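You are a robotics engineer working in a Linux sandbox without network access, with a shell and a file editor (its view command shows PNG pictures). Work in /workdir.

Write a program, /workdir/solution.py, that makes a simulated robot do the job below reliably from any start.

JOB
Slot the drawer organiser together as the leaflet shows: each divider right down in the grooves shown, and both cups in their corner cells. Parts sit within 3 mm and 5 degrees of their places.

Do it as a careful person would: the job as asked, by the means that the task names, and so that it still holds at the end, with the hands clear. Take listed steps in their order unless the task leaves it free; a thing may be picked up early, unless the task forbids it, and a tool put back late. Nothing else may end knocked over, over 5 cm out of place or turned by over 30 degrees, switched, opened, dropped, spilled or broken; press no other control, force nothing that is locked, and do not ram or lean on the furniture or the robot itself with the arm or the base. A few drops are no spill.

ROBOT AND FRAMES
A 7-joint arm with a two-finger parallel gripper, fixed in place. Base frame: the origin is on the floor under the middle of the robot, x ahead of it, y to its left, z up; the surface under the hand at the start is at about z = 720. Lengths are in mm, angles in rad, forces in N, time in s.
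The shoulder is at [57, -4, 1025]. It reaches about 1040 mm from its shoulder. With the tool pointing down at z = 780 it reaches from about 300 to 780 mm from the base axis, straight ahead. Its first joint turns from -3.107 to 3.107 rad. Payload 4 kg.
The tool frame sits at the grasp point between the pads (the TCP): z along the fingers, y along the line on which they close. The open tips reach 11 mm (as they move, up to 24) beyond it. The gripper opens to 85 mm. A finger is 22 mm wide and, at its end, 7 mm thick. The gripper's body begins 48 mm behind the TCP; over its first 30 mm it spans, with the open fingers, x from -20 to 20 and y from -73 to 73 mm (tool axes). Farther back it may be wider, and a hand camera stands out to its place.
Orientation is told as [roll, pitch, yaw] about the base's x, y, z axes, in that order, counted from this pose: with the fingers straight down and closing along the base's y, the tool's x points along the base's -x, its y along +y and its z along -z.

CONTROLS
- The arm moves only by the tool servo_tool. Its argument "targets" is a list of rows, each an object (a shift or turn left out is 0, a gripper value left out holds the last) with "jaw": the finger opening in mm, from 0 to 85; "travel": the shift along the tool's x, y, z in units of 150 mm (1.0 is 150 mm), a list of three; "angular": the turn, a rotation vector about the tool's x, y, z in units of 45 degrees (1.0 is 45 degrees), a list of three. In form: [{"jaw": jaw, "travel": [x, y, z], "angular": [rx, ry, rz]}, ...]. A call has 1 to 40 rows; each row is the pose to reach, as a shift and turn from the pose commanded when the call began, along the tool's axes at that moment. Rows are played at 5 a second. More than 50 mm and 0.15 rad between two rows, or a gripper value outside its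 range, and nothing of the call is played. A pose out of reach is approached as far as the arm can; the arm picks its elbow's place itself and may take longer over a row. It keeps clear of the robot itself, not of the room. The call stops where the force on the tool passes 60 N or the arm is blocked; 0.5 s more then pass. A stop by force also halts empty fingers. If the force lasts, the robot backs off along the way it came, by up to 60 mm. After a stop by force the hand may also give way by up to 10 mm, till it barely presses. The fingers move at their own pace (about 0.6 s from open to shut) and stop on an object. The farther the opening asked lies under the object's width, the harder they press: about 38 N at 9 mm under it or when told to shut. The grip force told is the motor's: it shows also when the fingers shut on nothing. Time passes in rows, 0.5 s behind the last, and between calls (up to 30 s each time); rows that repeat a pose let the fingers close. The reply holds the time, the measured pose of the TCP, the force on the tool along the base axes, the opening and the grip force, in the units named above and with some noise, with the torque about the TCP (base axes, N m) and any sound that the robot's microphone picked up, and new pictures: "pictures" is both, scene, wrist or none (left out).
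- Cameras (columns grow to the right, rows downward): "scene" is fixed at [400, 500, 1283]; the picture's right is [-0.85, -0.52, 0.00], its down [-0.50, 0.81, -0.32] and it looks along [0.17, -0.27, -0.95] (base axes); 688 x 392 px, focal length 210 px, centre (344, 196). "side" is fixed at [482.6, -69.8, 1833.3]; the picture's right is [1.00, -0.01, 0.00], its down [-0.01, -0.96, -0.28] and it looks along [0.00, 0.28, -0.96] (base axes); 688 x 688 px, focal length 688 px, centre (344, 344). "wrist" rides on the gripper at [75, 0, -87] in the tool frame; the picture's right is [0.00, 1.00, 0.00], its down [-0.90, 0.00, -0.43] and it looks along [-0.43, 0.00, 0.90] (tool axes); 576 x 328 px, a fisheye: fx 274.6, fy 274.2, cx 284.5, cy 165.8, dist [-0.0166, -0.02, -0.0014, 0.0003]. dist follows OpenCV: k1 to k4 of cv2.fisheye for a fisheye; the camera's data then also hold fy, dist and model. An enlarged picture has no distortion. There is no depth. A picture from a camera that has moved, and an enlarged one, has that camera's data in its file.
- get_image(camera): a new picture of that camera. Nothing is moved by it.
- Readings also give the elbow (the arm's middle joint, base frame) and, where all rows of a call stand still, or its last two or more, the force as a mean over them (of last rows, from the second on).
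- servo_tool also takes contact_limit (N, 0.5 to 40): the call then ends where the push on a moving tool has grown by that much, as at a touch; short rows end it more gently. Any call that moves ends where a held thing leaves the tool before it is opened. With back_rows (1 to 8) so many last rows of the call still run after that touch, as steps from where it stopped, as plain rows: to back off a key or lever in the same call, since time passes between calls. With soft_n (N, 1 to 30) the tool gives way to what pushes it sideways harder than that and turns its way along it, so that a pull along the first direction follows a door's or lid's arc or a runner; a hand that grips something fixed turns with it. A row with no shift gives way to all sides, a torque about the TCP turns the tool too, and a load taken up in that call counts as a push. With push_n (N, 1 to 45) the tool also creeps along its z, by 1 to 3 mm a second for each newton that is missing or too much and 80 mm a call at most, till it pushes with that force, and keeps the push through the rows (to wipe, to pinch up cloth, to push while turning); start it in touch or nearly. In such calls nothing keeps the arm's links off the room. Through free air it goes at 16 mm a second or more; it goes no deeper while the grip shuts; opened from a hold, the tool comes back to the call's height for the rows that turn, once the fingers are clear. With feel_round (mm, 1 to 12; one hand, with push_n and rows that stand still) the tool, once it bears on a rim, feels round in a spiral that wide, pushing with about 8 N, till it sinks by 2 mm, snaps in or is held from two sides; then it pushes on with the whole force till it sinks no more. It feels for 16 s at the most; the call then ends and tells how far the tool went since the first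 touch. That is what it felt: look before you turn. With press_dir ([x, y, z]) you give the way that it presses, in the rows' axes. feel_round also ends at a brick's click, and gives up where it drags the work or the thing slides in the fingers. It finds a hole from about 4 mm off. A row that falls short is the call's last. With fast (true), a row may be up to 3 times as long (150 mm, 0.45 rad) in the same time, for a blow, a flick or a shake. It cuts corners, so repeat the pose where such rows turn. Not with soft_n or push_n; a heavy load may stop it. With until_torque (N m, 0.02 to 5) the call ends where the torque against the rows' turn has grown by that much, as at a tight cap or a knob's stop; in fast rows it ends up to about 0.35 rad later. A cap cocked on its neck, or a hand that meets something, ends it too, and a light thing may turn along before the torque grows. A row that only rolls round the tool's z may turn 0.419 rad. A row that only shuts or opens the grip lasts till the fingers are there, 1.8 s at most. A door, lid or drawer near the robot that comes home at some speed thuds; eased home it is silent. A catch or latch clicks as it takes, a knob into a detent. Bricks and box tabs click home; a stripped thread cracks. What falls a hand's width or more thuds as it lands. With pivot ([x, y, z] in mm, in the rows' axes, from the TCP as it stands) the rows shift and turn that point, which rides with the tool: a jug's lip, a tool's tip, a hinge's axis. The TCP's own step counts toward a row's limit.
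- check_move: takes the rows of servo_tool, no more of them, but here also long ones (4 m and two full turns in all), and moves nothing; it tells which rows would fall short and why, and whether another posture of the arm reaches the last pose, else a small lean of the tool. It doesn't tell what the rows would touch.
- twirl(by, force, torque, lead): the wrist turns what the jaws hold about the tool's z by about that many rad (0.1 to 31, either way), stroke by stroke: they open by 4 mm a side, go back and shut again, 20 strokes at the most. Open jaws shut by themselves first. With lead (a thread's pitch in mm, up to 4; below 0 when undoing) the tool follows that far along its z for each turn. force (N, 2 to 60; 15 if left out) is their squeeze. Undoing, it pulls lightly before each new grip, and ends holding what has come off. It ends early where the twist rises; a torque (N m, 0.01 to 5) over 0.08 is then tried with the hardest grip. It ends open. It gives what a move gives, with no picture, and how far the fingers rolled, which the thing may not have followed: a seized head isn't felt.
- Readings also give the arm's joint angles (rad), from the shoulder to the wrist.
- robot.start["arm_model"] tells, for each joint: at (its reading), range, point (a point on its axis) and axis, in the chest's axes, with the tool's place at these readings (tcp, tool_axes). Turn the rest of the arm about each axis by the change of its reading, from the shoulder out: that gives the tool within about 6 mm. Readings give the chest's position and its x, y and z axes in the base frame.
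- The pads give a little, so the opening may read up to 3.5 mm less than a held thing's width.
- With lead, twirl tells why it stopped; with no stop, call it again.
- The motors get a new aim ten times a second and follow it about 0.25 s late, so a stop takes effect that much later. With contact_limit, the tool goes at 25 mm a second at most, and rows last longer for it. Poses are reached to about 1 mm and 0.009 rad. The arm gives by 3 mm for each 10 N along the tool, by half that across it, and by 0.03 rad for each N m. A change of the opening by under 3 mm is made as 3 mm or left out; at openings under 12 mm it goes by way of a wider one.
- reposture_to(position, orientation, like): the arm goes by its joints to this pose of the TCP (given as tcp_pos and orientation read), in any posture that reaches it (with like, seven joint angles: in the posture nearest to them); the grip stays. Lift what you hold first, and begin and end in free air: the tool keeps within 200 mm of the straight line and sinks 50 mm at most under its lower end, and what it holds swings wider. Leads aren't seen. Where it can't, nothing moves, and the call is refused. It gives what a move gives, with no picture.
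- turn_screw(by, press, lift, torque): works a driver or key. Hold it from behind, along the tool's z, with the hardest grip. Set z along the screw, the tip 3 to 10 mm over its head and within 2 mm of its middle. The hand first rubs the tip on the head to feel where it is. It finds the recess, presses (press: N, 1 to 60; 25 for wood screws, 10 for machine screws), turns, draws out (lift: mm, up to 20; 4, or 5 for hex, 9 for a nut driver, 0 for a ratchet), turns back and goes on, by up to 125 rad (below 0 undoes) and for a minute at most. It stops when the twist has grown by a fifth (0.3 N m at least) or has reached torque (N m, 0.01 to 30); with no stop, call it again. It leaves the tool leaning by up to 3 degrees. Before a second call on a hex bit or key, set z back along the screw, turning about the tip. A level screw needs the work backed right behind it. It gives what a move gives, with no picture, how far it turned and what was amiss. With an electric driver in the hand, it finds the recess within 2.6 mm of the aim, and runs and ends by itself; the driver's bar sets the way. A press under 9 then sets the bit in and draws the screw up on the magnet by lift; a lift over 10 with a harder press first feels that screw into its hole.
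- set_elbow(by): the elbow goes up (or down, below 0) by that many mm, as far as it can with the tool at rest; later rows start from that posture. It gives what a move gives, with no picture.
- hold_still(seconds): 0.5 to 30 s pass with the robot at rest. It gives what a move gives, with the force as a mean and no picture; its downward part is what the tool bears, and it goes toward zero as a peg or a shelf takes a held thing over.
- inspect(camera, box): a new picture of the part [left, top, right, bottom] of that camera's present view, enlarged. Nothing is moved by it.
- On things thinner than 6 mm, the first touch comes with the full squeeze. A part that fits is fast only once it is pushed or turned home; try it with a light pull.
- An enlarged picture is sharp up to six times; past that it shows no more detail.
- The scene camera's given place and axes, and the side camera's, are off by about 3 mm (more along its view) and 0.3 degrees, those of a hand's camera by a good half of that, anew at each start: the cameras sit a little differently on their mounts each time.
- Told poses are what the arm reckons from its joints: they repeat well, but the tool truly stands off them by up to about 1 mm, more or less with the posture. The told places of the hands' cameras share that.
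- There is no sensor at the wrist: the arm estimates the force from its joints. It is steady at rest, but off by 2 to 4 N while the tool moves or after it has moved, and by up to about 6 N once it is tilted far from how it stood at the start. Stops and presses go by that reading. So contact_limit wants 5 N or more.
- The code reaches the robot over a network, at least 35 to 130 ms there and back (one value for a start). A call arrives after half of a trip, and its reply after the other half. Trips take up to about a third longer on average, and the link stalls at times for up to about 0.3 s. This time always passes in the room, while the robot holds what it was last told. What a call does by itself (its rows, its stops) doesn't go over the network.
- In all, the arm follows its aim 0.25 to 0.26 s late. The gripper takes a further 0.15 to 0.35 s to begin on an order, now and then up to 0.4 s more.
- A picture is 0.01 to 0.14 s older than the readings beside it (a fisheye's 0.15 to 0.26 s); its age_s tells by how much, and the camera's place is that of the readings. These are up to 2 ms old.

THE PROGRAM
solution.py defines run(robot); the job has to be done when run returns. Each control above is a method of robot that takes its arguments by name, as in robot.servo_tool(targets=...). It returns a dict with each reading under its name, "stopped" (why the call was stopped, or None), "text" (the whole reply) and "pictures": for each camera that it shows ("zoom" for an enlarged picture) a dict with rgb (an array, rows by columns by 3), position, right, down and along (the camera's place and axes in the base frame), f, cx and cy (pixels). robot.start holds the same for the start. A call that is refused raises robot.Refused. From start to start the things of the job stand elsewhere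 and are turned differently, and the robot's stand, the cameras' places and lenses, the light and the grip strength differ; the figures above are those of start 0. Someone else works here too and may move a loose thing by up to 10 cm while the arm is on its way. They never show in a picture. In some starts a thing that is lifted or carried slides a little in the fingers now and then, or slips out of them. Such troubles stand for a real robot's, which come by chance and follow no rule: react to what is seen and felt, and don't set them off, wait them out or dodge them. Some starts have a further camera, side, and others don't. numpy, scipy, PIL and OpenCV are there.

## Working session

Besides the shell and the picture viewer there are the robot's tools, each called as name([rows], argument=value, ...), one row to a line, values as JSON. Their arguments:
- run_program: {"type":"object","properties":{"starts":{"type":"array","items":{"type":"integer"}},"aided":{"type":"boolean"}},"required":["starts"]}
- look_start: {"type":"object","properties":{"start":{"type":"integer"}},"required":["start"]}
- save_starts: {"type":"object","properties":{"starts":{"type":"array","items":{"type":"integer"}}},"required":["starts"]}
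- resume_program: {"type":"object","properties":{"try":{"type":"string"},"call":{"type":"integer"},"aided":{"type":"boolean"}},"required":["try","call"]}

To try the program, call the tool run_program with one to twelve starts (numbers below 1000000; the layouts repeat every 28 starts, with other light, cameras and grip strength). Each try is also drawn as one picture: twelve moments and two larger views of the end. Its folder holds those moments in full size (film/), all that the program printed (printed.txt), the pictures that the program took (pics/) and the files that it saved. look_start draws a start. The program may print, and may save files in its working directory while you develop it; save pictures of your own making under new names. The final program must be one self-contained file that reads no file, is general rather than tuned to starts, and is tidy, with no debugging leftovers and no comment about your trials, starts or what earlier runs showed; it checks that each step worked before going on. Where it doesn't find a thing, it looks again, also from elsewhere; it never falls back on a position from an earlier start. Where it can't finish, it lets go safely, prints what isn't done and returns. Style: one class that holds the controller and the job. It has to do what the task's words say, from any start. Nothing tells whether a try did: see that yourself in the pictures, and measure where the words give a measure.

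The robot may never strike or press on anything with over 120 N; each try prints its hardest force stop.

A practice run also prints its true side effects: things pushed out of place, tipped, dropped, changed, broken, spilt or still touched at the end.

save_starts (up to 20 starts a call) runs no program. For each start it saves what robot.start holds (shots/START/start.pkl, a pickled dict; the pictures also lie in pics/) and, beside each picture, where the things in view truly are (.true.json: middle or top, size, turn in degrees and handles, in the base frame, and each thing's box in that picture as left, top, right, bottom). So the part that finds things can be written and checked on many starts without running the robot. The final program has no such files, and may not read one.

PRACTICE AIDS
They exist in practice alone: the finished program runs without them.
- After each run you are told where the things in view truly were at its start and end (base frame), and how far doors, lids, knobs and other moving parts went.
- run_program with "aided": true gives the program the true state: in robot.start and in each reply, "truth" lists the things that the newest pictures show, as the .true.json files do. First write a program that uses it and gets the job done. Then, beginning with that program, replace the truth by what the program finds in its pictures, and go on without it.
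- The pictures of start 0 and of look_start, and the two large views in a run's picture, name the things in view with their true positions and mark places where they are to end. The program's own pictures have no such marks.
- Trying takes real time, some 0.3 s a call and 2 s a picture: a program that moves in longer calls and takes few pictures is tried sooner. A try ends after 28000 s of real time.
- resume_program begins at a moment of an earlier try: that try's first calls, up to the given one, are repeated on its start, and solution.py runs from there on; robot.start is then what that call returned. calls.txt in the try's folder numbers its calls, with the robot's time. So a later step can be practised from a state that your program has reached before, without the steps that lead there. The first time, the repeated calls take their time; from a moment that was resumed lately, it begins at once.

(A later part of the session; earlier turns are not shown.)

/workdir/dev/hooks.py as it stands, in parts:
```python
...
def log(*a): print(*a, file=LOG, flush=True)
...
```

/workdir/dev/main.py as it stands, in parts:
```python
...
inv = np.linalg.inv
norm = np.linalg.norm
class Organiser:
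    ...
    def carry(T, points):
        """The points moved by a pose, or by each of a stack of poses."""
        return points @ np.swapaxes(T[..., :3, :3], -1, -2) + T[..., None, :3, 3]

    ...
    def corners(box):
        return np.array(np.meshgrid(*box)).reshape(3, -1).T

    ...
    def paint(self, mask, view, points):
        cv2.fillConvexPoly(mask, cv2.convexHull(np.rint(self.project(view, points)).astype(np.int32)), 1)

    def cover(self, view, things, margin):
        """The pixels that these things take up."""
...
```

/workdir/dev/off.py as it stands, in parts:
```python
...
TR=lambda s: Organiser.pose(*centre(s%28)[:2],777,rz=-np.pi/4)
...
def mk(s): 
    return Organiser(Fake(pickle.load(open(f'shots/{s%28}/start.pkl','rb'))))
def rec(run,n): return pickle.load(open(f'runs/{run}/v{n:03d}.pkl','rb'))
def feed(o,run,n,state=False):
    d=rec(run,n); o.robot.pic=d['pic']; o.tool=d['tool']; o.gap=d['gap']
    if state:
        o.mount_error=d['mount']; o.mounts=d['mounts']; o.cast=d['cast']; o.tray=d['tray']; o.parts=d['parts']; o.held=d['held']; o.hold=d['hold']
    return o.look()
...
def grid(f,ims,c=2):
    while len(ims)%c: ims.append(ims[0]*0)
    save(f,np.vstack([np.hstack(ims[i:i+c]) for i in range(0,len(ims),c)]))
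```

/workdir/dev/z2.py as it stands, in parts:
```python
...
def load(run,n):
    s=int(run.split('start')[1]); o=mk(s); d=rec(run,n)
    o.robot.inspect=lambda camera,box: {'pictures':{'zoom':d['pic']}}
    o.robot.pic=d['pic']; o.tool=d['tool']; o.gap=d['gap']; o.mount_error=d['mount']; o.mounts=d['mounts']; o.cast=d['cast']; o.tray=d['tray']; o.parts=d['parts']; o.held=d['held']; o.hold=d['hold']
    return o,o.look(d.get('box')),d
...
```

View /tmp/a.png

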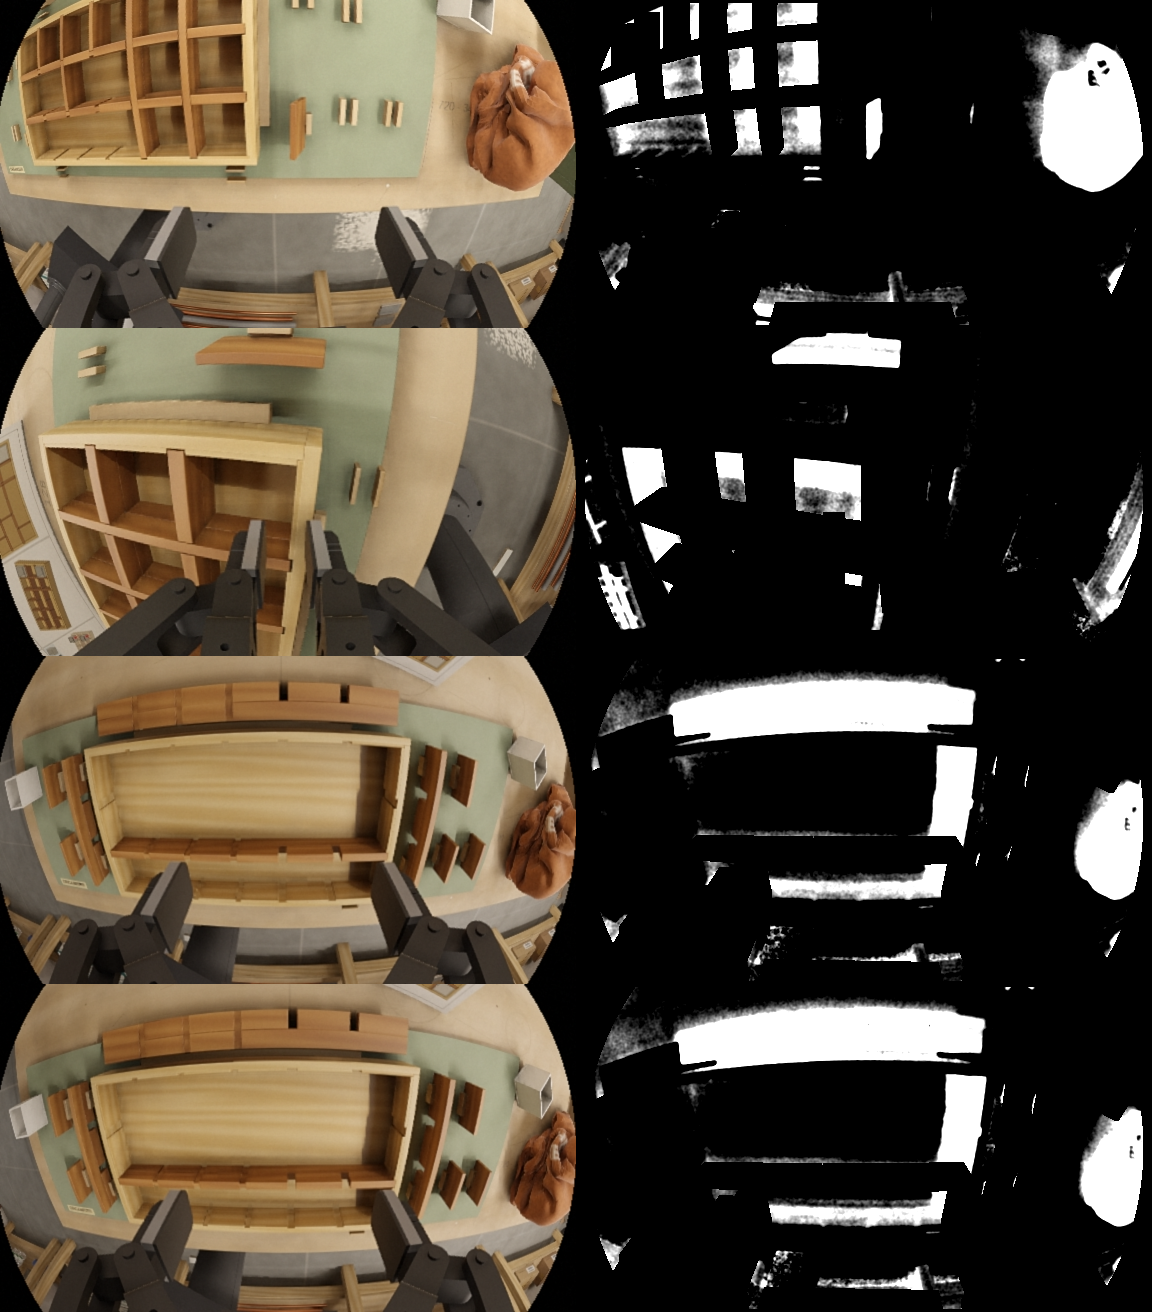

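```bash
cd /workdir; export OMP_NUM_THREADS=1 OPENBLAS_NUM_THREADS=1
cat > dev/d2.py <<'E'
from off import *
import os,re
for run in sorted(glob.glob('runs/01[4-7]_start*')):
    fs=sorted(glob.glob(run+'/v*.pkl'))
    s=int(run.split('start')[1])
    last={}; out=[]
    for f in fs:
        d=pickle.load(open(f,'rb'))
        for t in d['truth'] or []:
            n=t['name']; c=np.array(t.get('centre') or t.get('top'))
            if n in last and norm(c[:2]-last[n][:2])>6 and abs(c[2]-last[n][2])<6 and c[2]<765 and not (d['held'] is not None):
                p=(inv(d['tray'].T)@np.r_[c,1])[:2] if d['tray'] else c[:2]
                if not(abs(p[0])<172 and abs(p[1])<96) or 'tray' in n: out.append((f[-7:-4],n[:14],int(norm(c-last[n]))))
            last[n]=c
    if out: print(run,out)
print([t['name'] for t in pickle.load(open(fs[3],'rb'))['truth']])
qs=[]
for f in glob.glob('runs/017_start*/log.txt'):
    qs+=[(float(a),int(b)) for a,b in re.findall(r'trayq ([\d.]+)/(\d+)',open(f).read())]
qs=np.array(qs)
for lo,hi in((0,120),(120,300),(300,600),(600,9999)):
    m=(qs[:,1]>=lo)&(qs[:,1]<hi)
    if m.any(): print(lo,hi,m.sum(),np.percentile(qs[m,0],(0,1,10,50)))
E
python dev/d2.py
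```

```text
runs/014_start118 [('001', 'long divider', 267), ('001', 'cross divider', 456), ('001', 'short divider', 115), ('001', 'short divider', 572), ('001', 'short divider', 115), ('001', 'short divider', 55), ('002', 'long divider', 267), ('002', 'cross divider', 456), ('002', 'long divider', 267), ('002', 'cross divider', 456), ('002', 'short divider', 625), ('002', 'short divider', 115), ('002', 'short divider', 572), ('002', 'short divider', 115), ('002', 'short divider', 55), ('003', 'long divider', 267), ('003', 'cross divider', 456), ('003', 'long divider', 267), ('003', 'cross divider', 456), ('003', 'short divider', 625), ('003', 'short divider', 115), ('003', 'short divider', 572), ('003', 'short divider', 115), ('003', 'short divider', 55), ('004', 'long divider', 267), ('004', 'cross divider', 456), ('004', 'long divider', 267), ('004', 'cross divider', 456), ('004', 'short divider', 625), ('004', 'short divider', 115), ('004', 'short divider', 572), ('004', 'short divider', 115), ('004', 'short divider', 55), ('005', 'long divider', 267), ('005', 'cross divider', 456), ('005', 'long divider', 267), ('005', 'cross divider', 456), ('005', 'short divider', 625), ('005', 'short divider', 115), ('005', 'short divider', 572), ('005', 'short divider', 115), ('005', 'short divider', 55), ('006', 'long divider', 267), ('006', 'cross divider', 456), ('006', 'long divider', 267), ('006', 'cross divider', 456), ('006', 'short divider', 625), ('006', 'short divider', 115), ('006', 'short divider', 572), ('006', 'short divider', 115), ('006', 'short divider', 55), ('007', 'long divider', 267), ('007', 'cross divider', 456), ('007', 'long divider', 267), ('007', 'cross divider', 456), ('007', 'short divider', 625), ('007', 'short divider', 115), ('007', 'short divider',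 572), ('007', 'short divider', 115), ('007', 'short divider', 55), ('008', 'long divider', 267), ('008', 'cross divider', 456), ('008', 'long divider', 267), ('008', 'cross divider', 456), ('008', 'short divider', 625), ('008', 'short divider', 115), ('008', 'short divider', 572), ('008', 'short divider', 115), ('008', 'short divider', 55), ('013', 'cross divider', 456), ('013', 'cross divider', 456), ('013', 'short divider', 625), ('013', 'short divider', 115), ('013', 'short divider', 572), ('013', 'short divider', 115), ('013', 'short divider', 55), ('014', 'long divider', 166), ('014', 'cross divider', 456), ('014', 'cross divider', 456), ('014', 'short divider', 625), ('014', 'short divider', 115), ('014', 'short divider', 572), ('014', 'short divider', 115), ('014', 'short divider', 55), ('019', 'cross divider', 456), ('019', 'cross divider', 456), ('019', 'short divider', 625), ('019', 'short divider', 115), ('019', 'short divider', 572), ('019', 'short divider', 115), ('019', 'short divider', 55), ('020', 'cross divider', 456), ('020', 'cross divider', 456), ('020', 'short divider', 625), ('020', 'short divider', 115), ('020', 'short divider', 572), ('020', 'short divider', 115), ('020', 'short divider', 55), ('025', 'short divider', 625), ('025', 'short divider', 115), ('025', 'short divider', 572), ('025', 'short divider', 115), ('025', 'short divider', 55), ('026', 'cross divider', 278), ('026', 'short divider', 625), ('026', 'short divider', 115), ('026', 'short divider', 572), ('026', 'short divider', 115), ('026', 'short divider', 55), ('031', 'short divider', 625), ('031', 'short divider', 114), ('031', 'short divider', 571), ('031', 'short divider', 115), ('031', 'short divider', 55), ('032', 'short divider', 625), ('032', 'short divider', 114), ('032',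 'short divider', 571), ('032', 'short divider', 115), ('032', 'short divider', 55), ('037', 'short divider', 204), ('037', 'short divider', 571), ('037', 'short divider', 115), ('037', 'short divider', 55), ('038', 'short divider', 204), ('038', 'short divider', 571), ('038', 'short divider', 115), ('038', 'short divider', 55), ('043', 'short divider', 339), ('043', 'short divider', 115), ('043', 'short divider', 55), ('044', 'short divider', 339), ('044', 'short divider', 115), ('044', 'short divider', 55), ('049', 'short divider', 310), ('049', 'short divider', 55), ('050', 'short divider', 310), ('050', 'short divider', 55), ('055', 'short divider', 398), ('056', 'short divider', 398), ('072', 'square cup', 513)]
runs/014_start121 [('001', 'cross divider', 455), ('001', 'square cup', 775), ('001', 'short divider', 115), ('001', 'short divider', 572), ('001', 'short divider', 115), ('001', 'short divider', 55), ('002', 'cross divider', 455), ('002', 'square cup', 775), ('002', 'cross divider', 455), ('002', 'square cup', 775), ('002', 'short divider', 626), ('002', 'short divider', 115), ('002', 'short divider', 572), ('002', 'short divider', 115), ('002', 'short divider', 55), ('003', 'cross divider', 455), ('003', 'square cup', 775), ('003', 'cross divider', 455), ('003', 'square cup', 775), ('003', 'short divider', 626), ('003', 'short divider', 115), ('003', 'short divider', 572), ('003', 'short divider', 115), ('003', 'short divider', 55), ('004', 'cross divider', 455), ('004', 'square cup', 775), ('004', 'cross divider', 455), ('004', 'square cup', 775), ('004', 'short divider', 626), ('004', 'short divider', 115), ('004', 'short divider', 572), ('004', 'short divider', 115), ('004', 'short divider', 55), ('005', 'cross divider', 455), ('005', 'square cup', 775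), ('005', 'cross divider', 455), ('005', 'square cup', 775), ('005', 'short divider', 626), ('005', 'short divider', 115), ('005', 'short divider', 572), ('005', 'short divider', 115), ('005', 'short divider', 55), ('006', 'cross divider', 455), ('006', 'square cup', 775), ('006', 'cross divider', 455), ('006', 'square cup', 775), ('006', 'short divider', 626), ('006', 'short divider', 115), ('006', 'short divider', 572), ('006', 'short divider', 115), ('006', 'short divider', 55), ('007', 'cross divider', 455), ('007', 'square cup', 775), ('007', 'cross divider', 455), ('007', 'square cup', 775), ('007', 'short divider', 626), ('007', 'short divider', 115), ('007', 'short divider', 572), ('007', 'short divider', 115), ('007', 'short divider', 55), ('008', 'cross divider', 455), ('008', 'square cup', 775), ('008', 'cross divider', 455), ('008', 'square cup', 775), ('008', 'short divider', 626), ('008', 'short divider', 115), ('008', 'short divider', 572), ('008', 'short divider', 115), ('008', 'short divider', 55), ('017', 'cross divider', 455), ('017', 'square cup', 775), ('017', 'cross divider', 455), ('017', 'square cup', 775), ('017', 'short divider', 626), ('017', 'short divider', 115), ('017', 'short divider', 572), ('017', 'short divider', 115), ('017', 'short divider', 55), ('018', 'long divider', 167), ('018', 'cross divider', 455), ('018', 'square cup', 775), ('018', 'cross divider', 455), ('018', 'square cup', 775), ('018', 'short divider', 626), ('018', 'short divider', 115), ('018', 'short divider', 572), ('018', 'short divider', 115), ('018', 'short divider', 55), ('023', 'cross divider', 455), ('023', 'square cup', 775), ('023', 'cross divider', 455), ('023', 'square cup', 775), ('023', 'short divider', 626), ('023', 'short divider', 115), ('023', 'short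 divider', 572), ('023', 'short divider', 115), ('023', 'short divider', 55), ('024', 'cross divider', 455), ('024', 'square cup', 775), ('024', 'cross divider', 455), ('024', 'square cup', 775), ('024', 'short divider', 626), ('024', 'short divider', 115), ('024', 'short divider', 572), ('024', 'short divider', 115), ('024', 'short divider', 55), ('029', 'square cup', 776), ('029', 'square cup', 776), ('029', 'short divider', 626), ('029', 'short divider', 115), ('029', 'short divider', 572), ('029', 'short divider', 115), ('029', 'short divider', 55), ('030', 'cross divider', 278), ('030', 'square cup', 776), ('030', 'square cup', 776), ('030', 'short divider', 626), ('030', 'short divider', 115), ('030', 'short divider', 572), ('030', 'short divider', 115), ('030', 'short divider', 55), ('035', 'square cup', 776), ('035', 'square cup', 776), ('035', 'short divider', 626), ('035', 'short divider', 115), ('035', 'short divider', 571), ('035', 'short divider', 115), ('035', 'short divider', 55), ('036', 'square cup', 776), ('036', 'square cup', 776), ('036', 'short divider', 626), ('036', 'short divider', 115), ('036', 'short divider', 571), ('036', 'short divider', 115), ('036', 'short divider', 55), ('041', 'square cup', 776), ('041', 'square cup', 776), ('041', 'short divider', 205), ('041', 'short divider', 571), ('041', 'short divider', 115), ('041', 'short divider', 55), ('042', 'square cup', 776), ('042', 'square cup', 776), ('042', 'short divider', 205), ('042', 'short divider', 571), ('042', 'short divider', 115), ('042', 'short divider', 55), ('047', 'square cup', 776), ('047', 'square cup', 776), ('047', 'short divider', 340), ('047', 'short divider', 115), ('047', 'short divider', 55), ('048', 'square cup', 776), ('048', 'square cup', 776), ('048', 'short divider',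 340), ('048', 'short divider', 115), ('048', 'short divider', 55), ('053', 'square cup', 776), ('053', 'square cup', 776), ('053', 'short divider', 310), ('053', 'short divider', 55), ('054', 'square cup', 776), ('054', 'square cup', 776), ('054', 'short divider', 310), ('054', 'short divider', 55), ('059', 'square cup', 776), ('059', 'square cup', 776), ('059', 'short divider', 400), ('060', 'square cup', 776), ('060', 'square cup', 776), ('060', 'short divider', 400), ('069', 'square cup', 776), ('069', 'square cup', 776), ('070', 'square cup', 776), ('070', 'square cup', 776)]
runs/014_start122 [('001', 'long divider', 268), ('001', 'cross divider', 455), ('001', 'short divider', 115), ('001', 'short divider', 572), ('001', 'short divider', 115), ('001', 'short divider', 55), ('002', 'long divider', 268), ('002', 'cross divider', 455), ('002', 'long divider', 268), ('002', 'cross divider', 455), ('002', 'short divider', 625), ('002', 'short divider', 115), ('002', 'short divider', 572), ('002', 'short divider', 115), ('002', 'short divider', 55), ('003', 'long divider', 268), ('003', 'cross divider', 455), ('003', 'long divider', 268), ('003', 'cross divider', 455), ('003', 'short divider', 625), ('003', 'short divider', 115), ('003', 'short divider', 572), ('003', 'short divider', 115), ('003', 'short divider', 55), ('004', 'long divider', 268), ('004', 'cross divider', 455), ('004', 'long divider', 268), ('004', 'cross divider', 455), ('004', 'short divider', 625), ('004', 'short divider', 115), ('004', 'short divider', 572), ('004', 'short divider', 115), ('004', 'short divider', 55), ('005', 'long divider', 268), ('005', 'cross divider', 455), ('005', 'long divider', 268), ('005', 'cross divider', 455), ('005', 'short divider', 625), ('005', 'short divider', 115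), ('005', 'short divider', 572), ('005', 'short divider', 115), ('005', 'short divider', 55), ('006', 'long divider', 268), ('006', 'cross divider', 455), ('006', 'long divider', 268), ('006', 'cross divider', 455), ('006', 'short divider', 625), ('006', 'short divider', 115), ('006', 'short divider', 572), ('006', 'short divider', 115), ('006', 'short divider', 55), ('007', 'long divider', 268), ('007', 'cross divider', 455), ('007', 'long divider', 268), ('007', 'cross divider', 455), ('007', 'short divider', 625), ('007', 'short divider', 115), ('007', 'short divider', 572), ('007', 'short divider', 115), ('007', 'short divider', 55), ('008', 'long divider', 268), ('008', 'cross divider', 455), ('008', 'long divider', 268), ('008', 'cross divider', 455), ('008', 'short divider', 625), ('008', 'short divider', 115), ('008', 'short divider', 572), ('008', 'short divider', 115), ('008', 'short divider', 55), ('013', 'cross divider', 455), ('013', 'cross divider', 455), ('013', 'short divider', 625), ('013', 'short divider', 115), ('013', 'short divider', 572), ('013', 'short divider', 115), ('013', 'short divider', 55), ('014', 'long divider', 167), ('014', 'cross divider', 455), ('014', 'cross divider', 455), ('014', 'short divider', 625), ('014', 'short divider', 115), ('014', 'short divider', 572), ('014', 'short divider', 115), ('014', 'short divider', 55), ('019', 'cross divider', 455), ('019', 'cross divider', 456), ('019', 'short divider', 625), ('019', 'short divider', 115), ('019', 'short divider', 572), ('019', 'short divider', 115), ('019', 'short divider', 55), ('020', 'cross divider', 456), ('020', 'cross divider', 456), ('020', 'short divider', 625), ('020', 'short divider', 115), ('020', 'short divider', 572), ('020', 'short divider', 115), ('020', 'short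 divider', 55), ('025', 'short divider', 625), ('025', 'short divider', 115), ('025', 'short divider', 572), ('025', 'short divider', 115), ('025', 'short divider', 55), ('026', 'cross divider', 278), ('026', 'short divider', 625), ('026', 'short divider', 115), ('026', 'short divider', 572), ('026', 'short divider', 115), ('026', 'short divider', 55), ('031', 'short divider', 625), ('031', 'short divider', 115), ('031', 'short divider', 572), ('031', 'short divider', 115), ('031', 'short divider', 55), ('032', 'short divider', 625), ('032', 'short divider', 115), ('032', 'short divider', 572), ('032', 'short divider', 115), ('032', 'short divider', 55), ('037', 'short divider', 205), ('037', 'short divider', 571), ('037', 'short divider', 115), ('037', 'short divider', 55), ('038', 'short divider', 205), ('038', 'short divider', 571), ('038', 'short divider', 115), ('038', 'short divider', 55), ('043', 'short divider', 339), ('043', 'short divider', 115), ('043', 'short divider', 55), ('044', 'short divider', 339), ('044', 'short divider', 115), ('044', 'short divider', 55), ('049', 'short divider', 308), ('049', 'short divider', 55), ('050', 'short divider', 308), ('050', 'short divider', 55), ('055', 'short divider', 397), ('056', 'short divider', 397)]
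runs/014_start123 [('001', 'long divider', 267), ('001', 'cross divider', 456), ('001', 'short divider', 115), ('001', 'short divider', 572), ('001', 'short divider', 115), ('001', 'short divider', 54), ('002', 'long divider', 267), ('002', 'cross divider', 456), ('002', 'long divider', 267), ('002', 'cross divider', 456), ('002', 'short divider', 625), ('002', 'short divider', 115), ('002', 'short divider', 572), ('002', 'short divider', 115), ('002', 'short divider', 54), ('003', 'long divider', 267), ('003', 'cross divider', 456), ('003', 'long divider', 267), ('003', 'cross divider', 456), ('003', 'short divider', 625), ('003', 'short divider', 115), ('003', 'short divider', 572), ('003', 'short divider', 115), ('003', 'short divider', 54), ('004', 'long divider', 267), ('004', 'cross divider', 456), ('004', 'long divider', 267), ('004', 'cross divider', 456), ('004', 'short divider', 625), ('004', 'short divider', 115), ('004', 'short divider', 572), ('004', 'short divider', 115), ('004', 'short divider', 54), ('005', 'long divider', 267), ('005', 'cross divider', 456), ('005', 'long divider', 267), ('005', 'cross divider', 456), ('005', 'short divider', 625), ('005', 'short divider', 115), ('005', 'short divider', 572), ('005', 'short divider', 115), ('005', 'short divider', 54), ('006', 'long divider', 267), ('006', 'cross divider', 456), ('006', 'long divider', 267), ('006', 'cross divider', 456), ('006', 'short divider', 625), ('006', 'short divider', 115), ('006', 'short divider', 572), ('006', 'short divider', 115), ('006', 'short divider', 54), ('007', 'long divider', 267), ('007', 'cross divider', 456), ('007', 'long divider', 267), ('007', 'cross divider', 456), ('007', 'short divider', 625), ('007', 'short divider', 115), ('007', 'short divider', 572), ('007',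 'short divider', 115), ('007', 'short divider', 54), ('008', 'long divider', 267), ('008', 'cross divider', 456), ('008', 'long divider', 267), ('008', 'cross divider', 456), ('008', 'short divider', 625), ('008', 'short divider', 115), ('008', 'short divider', 572), ('008', 'short divider', 115), ('008', 'short divider', 54), ('013', 'cross divider', 456), ('013', 'cross divider', 456), ('013', 'short divider', 625), ('013', 'short divider', 115), ('013', 'short divider', 572), ('013', 'short divider', 115), ('013', 'short divider', 54), ('014', 'long divider', 166), ('014', 'cross divider', 456), ('014', 'cross divider', 456), ('014', 'short divider', 625), ('014', 'short divider', 115), ('014', 'short divider', 572), ('014', 'short divider', 115), ('014', 'short divider', 54), ('019', 'cross divider', 456), ('019', 'cross divider', 456), ('019', 'short divider', 625), ('019', 'short divider', 115), ('019', 'short divider', 572), ('019', 'short divider', 115), ('019', 'short divider', 54), ('020', 'cross divider', 456), ('020', 'cross divider', 456), ('020', 'short divider', 625), ('020', 'short divider', 115), ('020', 'short divider', 572), ('020', 'short divider', 115), ('020', 'short divider', 54), ('025', 'short divider', 625), ('025', 'short divider', 115), ('025', 'short divider', 572), ('025', 'short divider', 115), ('025', 'short divider', 54), ('026', 'cross divider', 278), ('026', 'short divider', 625), ('026', 'short divider', 115), ('026', 'short divider', 572), ('026', 'short divider', 115), ('026', 'short divider', 54), ('031', 'short divider', 625), ('031', 'short divider', 115), ('031', 'short divider', 572), ('031', 'short divider', 115), ('031', 'short divider', 54), ('032', 'short divider', 625), ('032', 'short divider', 115), ('032', 'short divider',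 572), ('032', 'short divider', 115), ('032', 'short divider', 54), ('037', 'short divider', 205), ('037', 'short divider', 572), ('037', 'short divider', 115), ('037', 'short divider', 54), ('038', 'short divider', 205), ('038', 'short divider', 572), ('038', 'short divider', 115), ('038', 'short divider', 54), ('043', 'short divider', 340), ('043', 'short divider', 115), ('043', 'short divider', 55), ('044', 'short divider', 340), ('044', 'short divider', 115), ('044', 'short divider', 55), ('049', 'short divider', 340), ('049', 'short divider', 360), ('050', 'short divider', 340), ('050', 'short divider', 360)]
< truncated lines 5-35 >
...12), ('001', 'short divider', 114), ('001', 'short divider', 571), ('001', 'short divider', 115), ('001', 'short divider', 54), ('002', 'long divider', 267), ('002', 'cross divider', 456), ('002', 'square cup', 712), ('002', 'long divider', 267), ('002', 'cross divider', 456), ('002', 'square cup', 712), ('002', 'short divider', 625), ('002', 'short divider', 114), ('002', 'short divider', 571), ('002', 'short divider', 115), ('002', 'short divider', 54), ('003', 'long divider', 267), ('003', 'cross divider', 456), ('003', 'square cup', 712), ('003', 'long divider', 267), ('003', 'cross divider', 456), ('003', 'square cup', 712), ('003', 'short divider', 625), ('003', 'short divider', 114), ('003', 'short divider', 571), ('003', 'short divider', 115), ('003', 'short divider', 54), ('004', 'long divider', 267), ('004', 'cross divider', 456), ('004', 'square cup', 712), ('004', 'long divider', 267), ('004', 'cross divider', 456), ('004', 'square cup', 712), ('004', 'short divider', 625), ('004', 'short divider', 114), ('004', 'short divider', 571), ('004', 'short divider', 115), ('004', 'short divider', 54), ('005', 'long divider', 267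), ('005', 'cross divider', 456), ('005', 'square cup', 712), ('005', 'long divider', 267), ('005', 'cross divider', 456), ('005', 'square cup', 712), ('005', 'short divider', 625), ('005', 'short divider', 114), ('005', 'short divider', 571), ('005', 'short divider', 115), ('005', 'short divider', 54), ('006', 'long divider', 267), ('006', 'cross divider', 456), ('006', 'square cup', 712), ('006', 'long divider', 267), ('006', 'cross divider', 456), ('006', 'square cup', 712), ('006', 'short divider', 625), ('006', 'short divider', 114), ('006', 'short divider', 571), ('006', 'short divider', 115), ('006', 'short divider', 54), ('007', 'long divider', 267), ('007', 'cross divider', 456), ('007', 'square cup', 712), ('007', 'long divider', 267), ('007', 'cross divider', 456), ('007', 'square cup', 712), ('007', 'short divider', 625), ('007', 'short divider', 114), ('007', 'short divider', 571), ('007', 'short divider', 115), ('007', 'short divider', 54), ('008', 'long divider', 267), ('008', 'cross divider', 456), ('008', 'square cup', 712), ('008', 'long divider', 267), ('008', 'cross divider', 456), ('008', 'square cup', 712), ('008', 'short divider', 625), ('008', 'short divider', 114), ('008', 'short divider', 571), ('008', 'short divider', 115), ('008', 'short divider', 54), ('013', 'cross divider', 456), ('013', 'square cup', 712), ('013', 'long divider', 166), ('013', 'cross divider', 456), ('013', 'square cup', 712), ('013', 'short divider', 625), ('013', 'short divider', 114), ('013', 'short divider', 571), ('013', 'short divider', 115), ('013', 'short divider', 54), ('014', 'cross divider', 456), ('014', 'square cup', 712), ('014', 'long divider', 166), ('014', 'cross divider', 456), ('014', 'square cup', 712), ('014', 'short divider', 625), ('014', 'short divider',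 114), ('014', 'short divider', 571), ('014', 'short divider', 115), ('014', 'short divider', 54), ('019', 'cross divider', 456), ('019', 'square cup', 712), ('019', 'cross divider', 456), ('019', 'square cup', 712), ('019', 'short divider', 625), ('019', 'short divider', 114), ('019', 'short divider', 571), ('019', 'short divider', 115), ('019', 'short divider', 54), ('020', 'cross divider', 456), ('020', 'square cup', 712), ('020', 'cross divider', 456), ('020', 'square cup', 712), ('020', 'short divider', 625), ('020', 'short divider', 114), ('020', 'short divider', 571), ('020', 'short divider', 115), ('020', 'short divider', 54), ('025', 'square cup', 712), ('025', 'square cup', 712), ('025', 'short divider', 625), ('025', 'short divider', 114), ('025', 'short divider', 571), ('025', 'short divider', 114), ('025', 'short divider', 55), ('026', 'cross divider', 278), ('026', 'square cup', 712), ('026', 'square cup', 712), ('026', 'short divider', 625), ('026', 'short divider', 114), ('026', 'short divider', 571), ('026', 'short divider', 114), ('026', 'short divider', 55), ('031', 'square cup', 712), ('031', 'square cup', 712), ('031', 'short divider', 625), ('031', 'short divider', 114), ('031', 'short divider', 571), ('031', 'short divider', 114), ('031', 'short divider', 55), ('032', 'square cup', 712), ('032', 'square cup', 712), ('032', 'short divider', 625), ('032', 'short divider', 114), ('032', 'short divider', 571), ('032', 'short divider', 114), ('032', 'short divider', 55), ('037', 'square cup', 712), ('037', 'square cup', 712), ('037', 'short divider', 205), ('037', 'short divider', 571), ('037', 'short divider', 114), ('037', 'short divider', 55), ('038', 'square cup', 712), ('038', 'square cup', 712), ('038', 'short divider', 205), ('038', 'short divider',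 571), ('038', 'short divider', 114), ('038', 'short divider', 55), ('043', 'square cup', 713), ('043', 'square cup', 713), ('043', 'short divider', 339), ('043', 'short divider', 114), ('043', 'short divider', 55), ('044', 'square cup', 713), ('044', 'square cup', 713), ('044', 'short divider', 339), ('044', 'short divider', 114), ('044', 'short divider', 55), ('054', 'square cup', 713), ('054', 'square cup', 713), ('054', 'short divider', 309), ('054', 'short divider', 55), ('055', 'square cup', 713), ('055', 'square cup', 713), ('055', 'short divider', 309), ('055', 'short divider', 55), ('060', 'square cup', 712), ('060', 'square cup', 712), ('060', 'short divider', 399), ('061', 'square cup', 712), ('061', 'square cup', 712), ('061', 'short divider', 399), ('066', 'square cup', 712), ('066', 'square cup', 712), ('067', 'square cup', 712), ('067', 'square cup', 712), ('072', 'square cup', 491)]
runs/017_start161 [('001', 'long divider', 268), ('001', 'cross divider', 455), ('001', 'square cup', 687), ('001', 'short divider', 115), ('001', 'short divider', 571), ('001', 'short divider', 115), ('001', 'short divider', 55), ('002', 'long divider', 268), ('002', 'cross divider', 455), ('002', 'square cup', 687), ('002', 'long divider', 268), ('002', 'cross divider', 455), ('002', 'square cup', 687), ('002', 'short divider', 626), ('002', 'short divider', 115), ('002', 'short divider', 571), ('002', 'short divider', 115), ('002', 'short divider', 55), ('003', 'long divider', 268), ('003', 'cross divider', 455), ('003', 'square cup', 687), ('003', 'long divider', 268), ('003', 'cross divider', 455), ('003', 'square cup', 687), ('003', 'short divider', 626), ('003', 'short divider', 115), ('003', 'short divider', 571), ('003', 'short divider', 115), ('003', 'short divider',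 55), ('004', 'long divider', 268), ('004', 'cross divider', 455), ('004', 'square cup', 687), ('004', 'long divider', 268), ('004', 'cross divider', 455), ('004', 'square cup', 687), ('004', 'short divider', 626), ('004', 'short divider', 115), ('004', 'short divider', 571), ('004', 'short divider', 115), ('004', 'short divider', 55), ('005', 'long divider', 268), ('005', 'cross divider', 455), ('005', 'square cup', 687), ('005', 'long divider', 268), ('005', 'cross divider', 455), ('005', 'square cup', 687), ('005', 'short divider', 626), ('005', 'short divider', 115), ('005', 'short divider', 571), ('005', 'short divider', 115), ('005', 'short divider', 55), ('006', 'long divider', 268), ('006', 'cross divider', 455), ('006', 'square cup', 687), ('006', 'long divider', 268), ('006', 'cross divider', 455), ('006', 'square cup', 687), ('006', 'short divider', 626), ('006', 'short divider', 115), ('006', 'short divider', 571), ('006', 'short divider', 115), ('006', 'short divider', 55), ('007', 'long divider', 268), ('007', 'cross divider', 455), ('007', 'square cup', 687), ('007', 'long divider', 268), ('007', 'cross divider', 455), ('007', 'square cup', 687), ('007', 'short divider', 626), ('007', 'short divider', 115), ('007', 'short divider', 571), ('007', 'short divider', 115), ('007', 'short divider', 55), ('008', 'long divider', 268), ('008', 'cross divider', 455), ('008', 'square cup', 687), ('008', 'long divider', 268), ('008', 'cross divider', 455), ('008', 'square cup', 687), ('008', 'short divider', 626), ('008', 'short divider', 115), ('008', 'short divider', 571), ('008', 'short divider', 115), ('008', 'short divider', 55), ('013', 'cross divider', 455), ('013', 'square cup', 687), ('013', 'long divider', 167), ('013', 'cross divider', 455), ('013', 'square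 cup', 687), ('013', 'short divider', 626), ('013', 'short divider', 115), ('013', 'short divider', 571), ('013', 'short divider', 115), ('013', 'short divider', 55), ('014', 'cross divider', 455), ('014', 'square cup', 687), ('014', 'long divider', 167), ('014', 'cross divider', 455), ('014', 'square cup', 687), ('014', 'short divider', 626), ('014', 'short divider', 115), ('014', 'short divider', 571), ('014', 'short divider', 115), ('014', 'short divider', 55), ('019', 'cross divider', 455), ('019', 'square cup', 687), ('019', 'cross divider', 455), ('019', 'square cup', 687), ('019', 'short divider', 626), ('019', 'short divider', 115), ('019', 'short divider', 571), ('019', 'short divider', 115), ('019', 'short divider', 55), ('020', 'cross divider', 455), ('020', 'square cup', 687), ('020', 'cross divider', 455), ('020', 'square cup', 687), ('020', 'short divider', 626), ('020', 'short divider', 115), ('020', 'short divider', 571), ('020', 'short divider', 115), ('020', 'short divider', 55), ('025', 'square cup', 687), ('025', 'square cup', 687), ('025', 'short divider', 626), ('025', 'short divider', 115), ('025', 'short divider', 571), ('025', 'short divider', 115), ('025', 'short divider', 55), ('026', 'cross divider', 278), ('026', 'square cup', 687), ('026', 'square cup', 687), ('026', 'short divider', 626), ('026', 'short divider', 115), ('026', 'short divider', 571), ('026', 'short divider', 115), ('026', 'short divider', 55), ('031', 'square cup', 687), ('031', 'square cup', 687), ('031', 'short divider', 626), ('031', 'short divider', 115), ('031', 'short divider', 571), ('031', 'short divider', 115), ('031', 'short divider', 55), ('032', 'square cup', 687), ('032', 'square cup', 687), ('032', 'short divider', 626), ('032', 'short divider', 115), ('032', 'short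 divider', 571), ('032', 'short divider', 115), ('032', 'short divider', 55), ('037', 'square cup', 687), ('037', 'square cup', 687), ('037', 'short divider', 206), ('037', 'short divider', 571), ('037', 'short divider', 115), ('037', 'short divider', 55), ('038', 'square cup', 687), ('038', 'square cup', 687), ('038', 'short divider', 206), ('038', 'short divider', 571), ('038', 'short divider', 115), ('038', 'short divider', 55), ('043', 'square cup', 687), ('043', 'square cup', 687), ('043', 'short divider', 339), ('043', 'short divider', 115), ('043', 'short divider', 55), ('044', 'square cup', 687), ('044', 'square cup', 687), ('044', 'short divider', 339), ('044', 'short divider', 115), ('044', 'short divider', 55), ('049', 'square cup', 687), ('049', 'square cup', 687), ('049', 'short divider', 310), ('049', 'short divider', 55), ('050', 'square cup', 687), ('050', 'square cup', 687), ('050', 'short divider', 310), ('050', 'short divider', 55), ('055', 'square cup', 687), ('055', 'square cup', 687), ('055', 'short divider', 399), ('056', 'square cup', 687), ('056', 'square cup', 687), ('056', 'short divider', 399), ('061', 'square cup', 687), ('061', 'square cup', 687), ('062', 'square cup', 687), ('062', 'square cup', 687), ('064', 'square cup', 207), ('067', 'square cup', 518), ('068', 'square cup', 518)]
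['long divider', 'cross divider', 'square cup', 'long divider', 'cross divider', 'square cup', 'short divider', 'short divider', 'short divider', 'short divider', 'short divider', 'bamboo drawer tray', 'organiser kit board', 'organiser leaflet', 'orange t-shirt']
0 120 11 [0. 0. 0. 0.]
120 300 16 [0.45 0.47 0.62 0.73]
300 600 221 [0.49 0.55 0.62 0.76]
600 9999 376 [0.56 0.63 0.73 0.83]
```

```bash
cd /workdir; export OMP_NUM_THREADS=1 OPENBLAS_NUM_THREADS=1
cat > dev/d3.py <<'E'
from off import *
# scatter of colour statistic against brightness: tray pixels (green) and divider pixels (red)
ims=[]
for s in (143,147,152,154,156,157,158,159,160):
    run=f'017_start{s}'; o=mk(s); A=[];B=[]
    n=len(glob.glob(f'runs/{run}/v*.pkl'))
    for k in range(12,n,3):
        d=rec(run,k)
        if d['box'] or d['held'] is not None: continue
        v=feed(o,run,k,True)
        div=[p for p in o.parts if p.kind!='cup']
        cov=o.cover(v,div,0); big=o.cover(v,o.parts,3); tr=o.cover(v,[o.tray],0)
        fl=np.zeros_like(v.usable)
        for x in range(-170,170,34): o.paint(fl,v,o.carry(o.tray.T,o.corners([(x,x+34),(-94,94),(-40,0)])))
        a=(fl>0)&~big&(v.usable>0); b=(cv2.erode(o.cover(v,[p for p in div if p.step],0).astype(np.uint8),np.ones((5,5)))>0)&~tr&(v.usable>0)&~o.cover(v,[p for p in o.parts if p.kind=='cup'],3)
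        f=np.dstack([v.tint-o.cast,np.log(v.sharp[...,1:2]+4)])
        A.append(f[a][::7]);B.append(f[b][::3])
    A=np.concatenate(A);B=np.concatenate(B)
    row=[]
    for fx,rx,fy,ry in((lambda f:f[:,0],(0,1),lambda f:f[:,1],(-1.4,0)),(lambda f:f[:,0]+0.3*f[:,1],(-.2,.6),lambda f:f[:,2],(2.5,5.6))):
        im=np.zeros((140,170,3))
        for ch,F in((1,A),(0,B)):
            h=np.histogram2d(fy(F),fx(F),(140,170),(ry,rx))[0][::-1]; im[...,ch]=np.clip(h/len(F)*2000,0,1)**.5*255
        im[:,0]=im[0]=90 if False else 90
        row.append(im)
    ims.append(np.hstack(row).astype(np.uint8))
    X=np.r_[A,B]; y=np.r_[np.zeros(len(A)),np.ones(len(B))]; w=np.where(y>0,1/len(B),1/len(A)); X1=np.c_[X,np.ones(len(X))]; c=np.zeros(4)
    for _ in range(25):
        p=1/(1+np.exp(-X1@c)); c+=np.linalg.solve((X1.T*(w*p*(1-p)))@X1+1e-7*np.eye(4),X1.T@(w*(y-p)))
    print(s,c/c[0],'err',np.mean(np.c_[A,np.ones(len(A))]@c>0).round(3),np.mean(np.c_[B,np.ones(len(B))]@c<0).round(3),'now',np.mean(A[:,0]+.3*A[:,1]>.1).round(3),np.mean(B[:,0]+.3*B[:,1]<.1).round(3))
grid('/tmp/a.png',ims,3)
E
python dev/d3.py
```

```text
143 [ 1.    0.22  0.16 -0.96] err 0.035 0.03 now 0.856 0.001
147 [ 1.    0.29  0.18 -0.97] err 0.063 0.059 now 0.483 0.018
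152 [ 1.    0.18  0.14 -0.85] err 0.009 0.04 now 0.141 0.031
154 [ 1.    0.26  0.17 -0.97] err 0.025 0.027 now 0.568 0.003
156 [ 1.    0.28  0.13 -0.74] err 0.0 0.013 now 0.556 0.005
157 [ 1.    0.23  0.15 -0.84] err 0.016 0.051 now 0.15 0.042
158 [ 1.    0.16  0.14 -0.86] err 0.009 0.05 now 0.237 0.039
159 [ 1.    0.25  0.11 -0.65] err 0.0 0.052 now 0.195 0.049
160 [ 1.    0.31  0.15 -0.85] err 0.022 0.022 now 0.822 0.0
```

```bash
cd /workdir; export OMP_NUM_THREADS=1 OPENBLAS_NUM_THREADS=1
cat > dev/d2.py <<'E'
from off import *
N=0
for run in sorted(glob.glob('runs/01[4-7]_start*')):
    fs=sorted(glob.glob(run+'/v*.pkl')); s=int(run.split('start')[1]); N+=1
    first=pickle.load(open(fs[0],'rb'))['truth']; out={}
    C=lambda t: np.array(t.get('centre') or t.get('top'))
    for i,f in enumerate(fs):
        if i>8 and i%6: continue
        for t in pickle.load(open(f,'rb'))['truth'] or []:
            if i>7 and ('divider' in t['name'] or 'cup' in t['name']): continue
            d=[norm(C(t)-C(u)) for u in first if u['name']==t['name']]
            if d and 2<min(d)<130: out.setdefault(t['name'],(i,round(min(d))))
    if out: print(run,out)
print(N)
for s in range(0,28,3):
    d=json.load(open(glob.glob(f'shots/{s}/pics/*scene.true.json')[0])) if (json:=__import__('json')) else 0
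    d=d if isinstance(d,list) else d['things']
    T=inv(TR(s)); print(s,[(t['name'][-5:],*np.round((T@np.r_[t.get('centre') or t.get('top'),1])[:2]).astype(int).tolist())+((t['size'],round(t['yaw'])) if 'shirt' in t['name'] else ()) for t in d if t['name'][-3:] in('cup','irt','let')])
E
python dev/d2.py 2>&1 | cut -c1-200 | head -30
```

```text
36
0 [('e cup', -424, 79), ('e cup', 362, 109)]
3 [('e cup', -355, 71), ('e cup', 358, 61)]
6 [('e cup', -381, 78), ('e cup', 423, 92)]
Traceback (most recent call last):
  File "/workdir/dev/d2.py", line 18, in <module>
    T=inv(TR(s)); print(s,[(t['name'][-5:],*np.round((T@np.r_[t.get('centre') or t.get('top'),1])[:2]).astype(int).tolist())+((t['size'],round(t['yaw'])) if 'shirt' in t['name'] else ()) for t in d if
                                                                                                                               ~^^^^^^^^
KeyError: 'size'
```

```bash
cd /workdir; export OMP_NUM_THREADS=1 OPENBLAS_NUM_THREADS=1
cat > dev/d2.py <<'E'
from off import *
seen={}
for run in sorted(glob.glob('runs/01[4-7]_start*')):
    s=int(run.split('start')[1])
    for n in range(2,9):
        d=rec(run[5:],n)
        for t in d['truth'] or []:
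            if not any(k in t['name'] for k in('divider','cup','tray','board')):
                c=t.get('centre') or t.get('top')
                seen.setdefault(t['name'],{})[s%28]=np.round((inv(TR(s))@np.r_[c,1])[:3]).astype(int).tolist(); ex=t
for k,v in seen.items():
    a=np.array(list(v.values())); print(k,len(a),a.min(0),a.max(0)); print(a[:,:2].tolist())
print(str(ex)[:400])
E
python dev/d2.py 2>&1 | cut -c1-500 | head -30
```

```text
organiser leaflet 22 [-79 271  76] [ 96 344  76]
[[-36, 311], [69, 344], [-3, 324], [-62, 304], [-79, 333], [15, 331], [-24, 316], [26, 315], [86, 301], [-52, 313], [-47, 271], [3, 289], [47, 341], [39, 307], [5, 343], [39, 299], [61, 318], [42, 277], [-66, 337], [96, 341], [30, 317], [4, 288]]
orange t-shirt 22 [557 -39 -13] [558 -38 -13]
[[557, -38], [557, -38], [558, -39], [557, -39], [558, -39], [558, -38], [558, -38], [558, -39], [558, -39], [557, -38], [558, -38], [558, -38], [558, -38], [558, -38], [558, -38], [557, -38], [557, -39], [558, -38], [557, -39], [557, -38], [558, -38], [557, -38]]
{'name': 'organiser leaflet', 'centre': [740.0, 466.0, 853.0], 'size': [420.0, 193.0, 265.0], 'yaw': -40.0, 'tilt': 0, 'foot_top_z': [720.0, 985.0]}
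```

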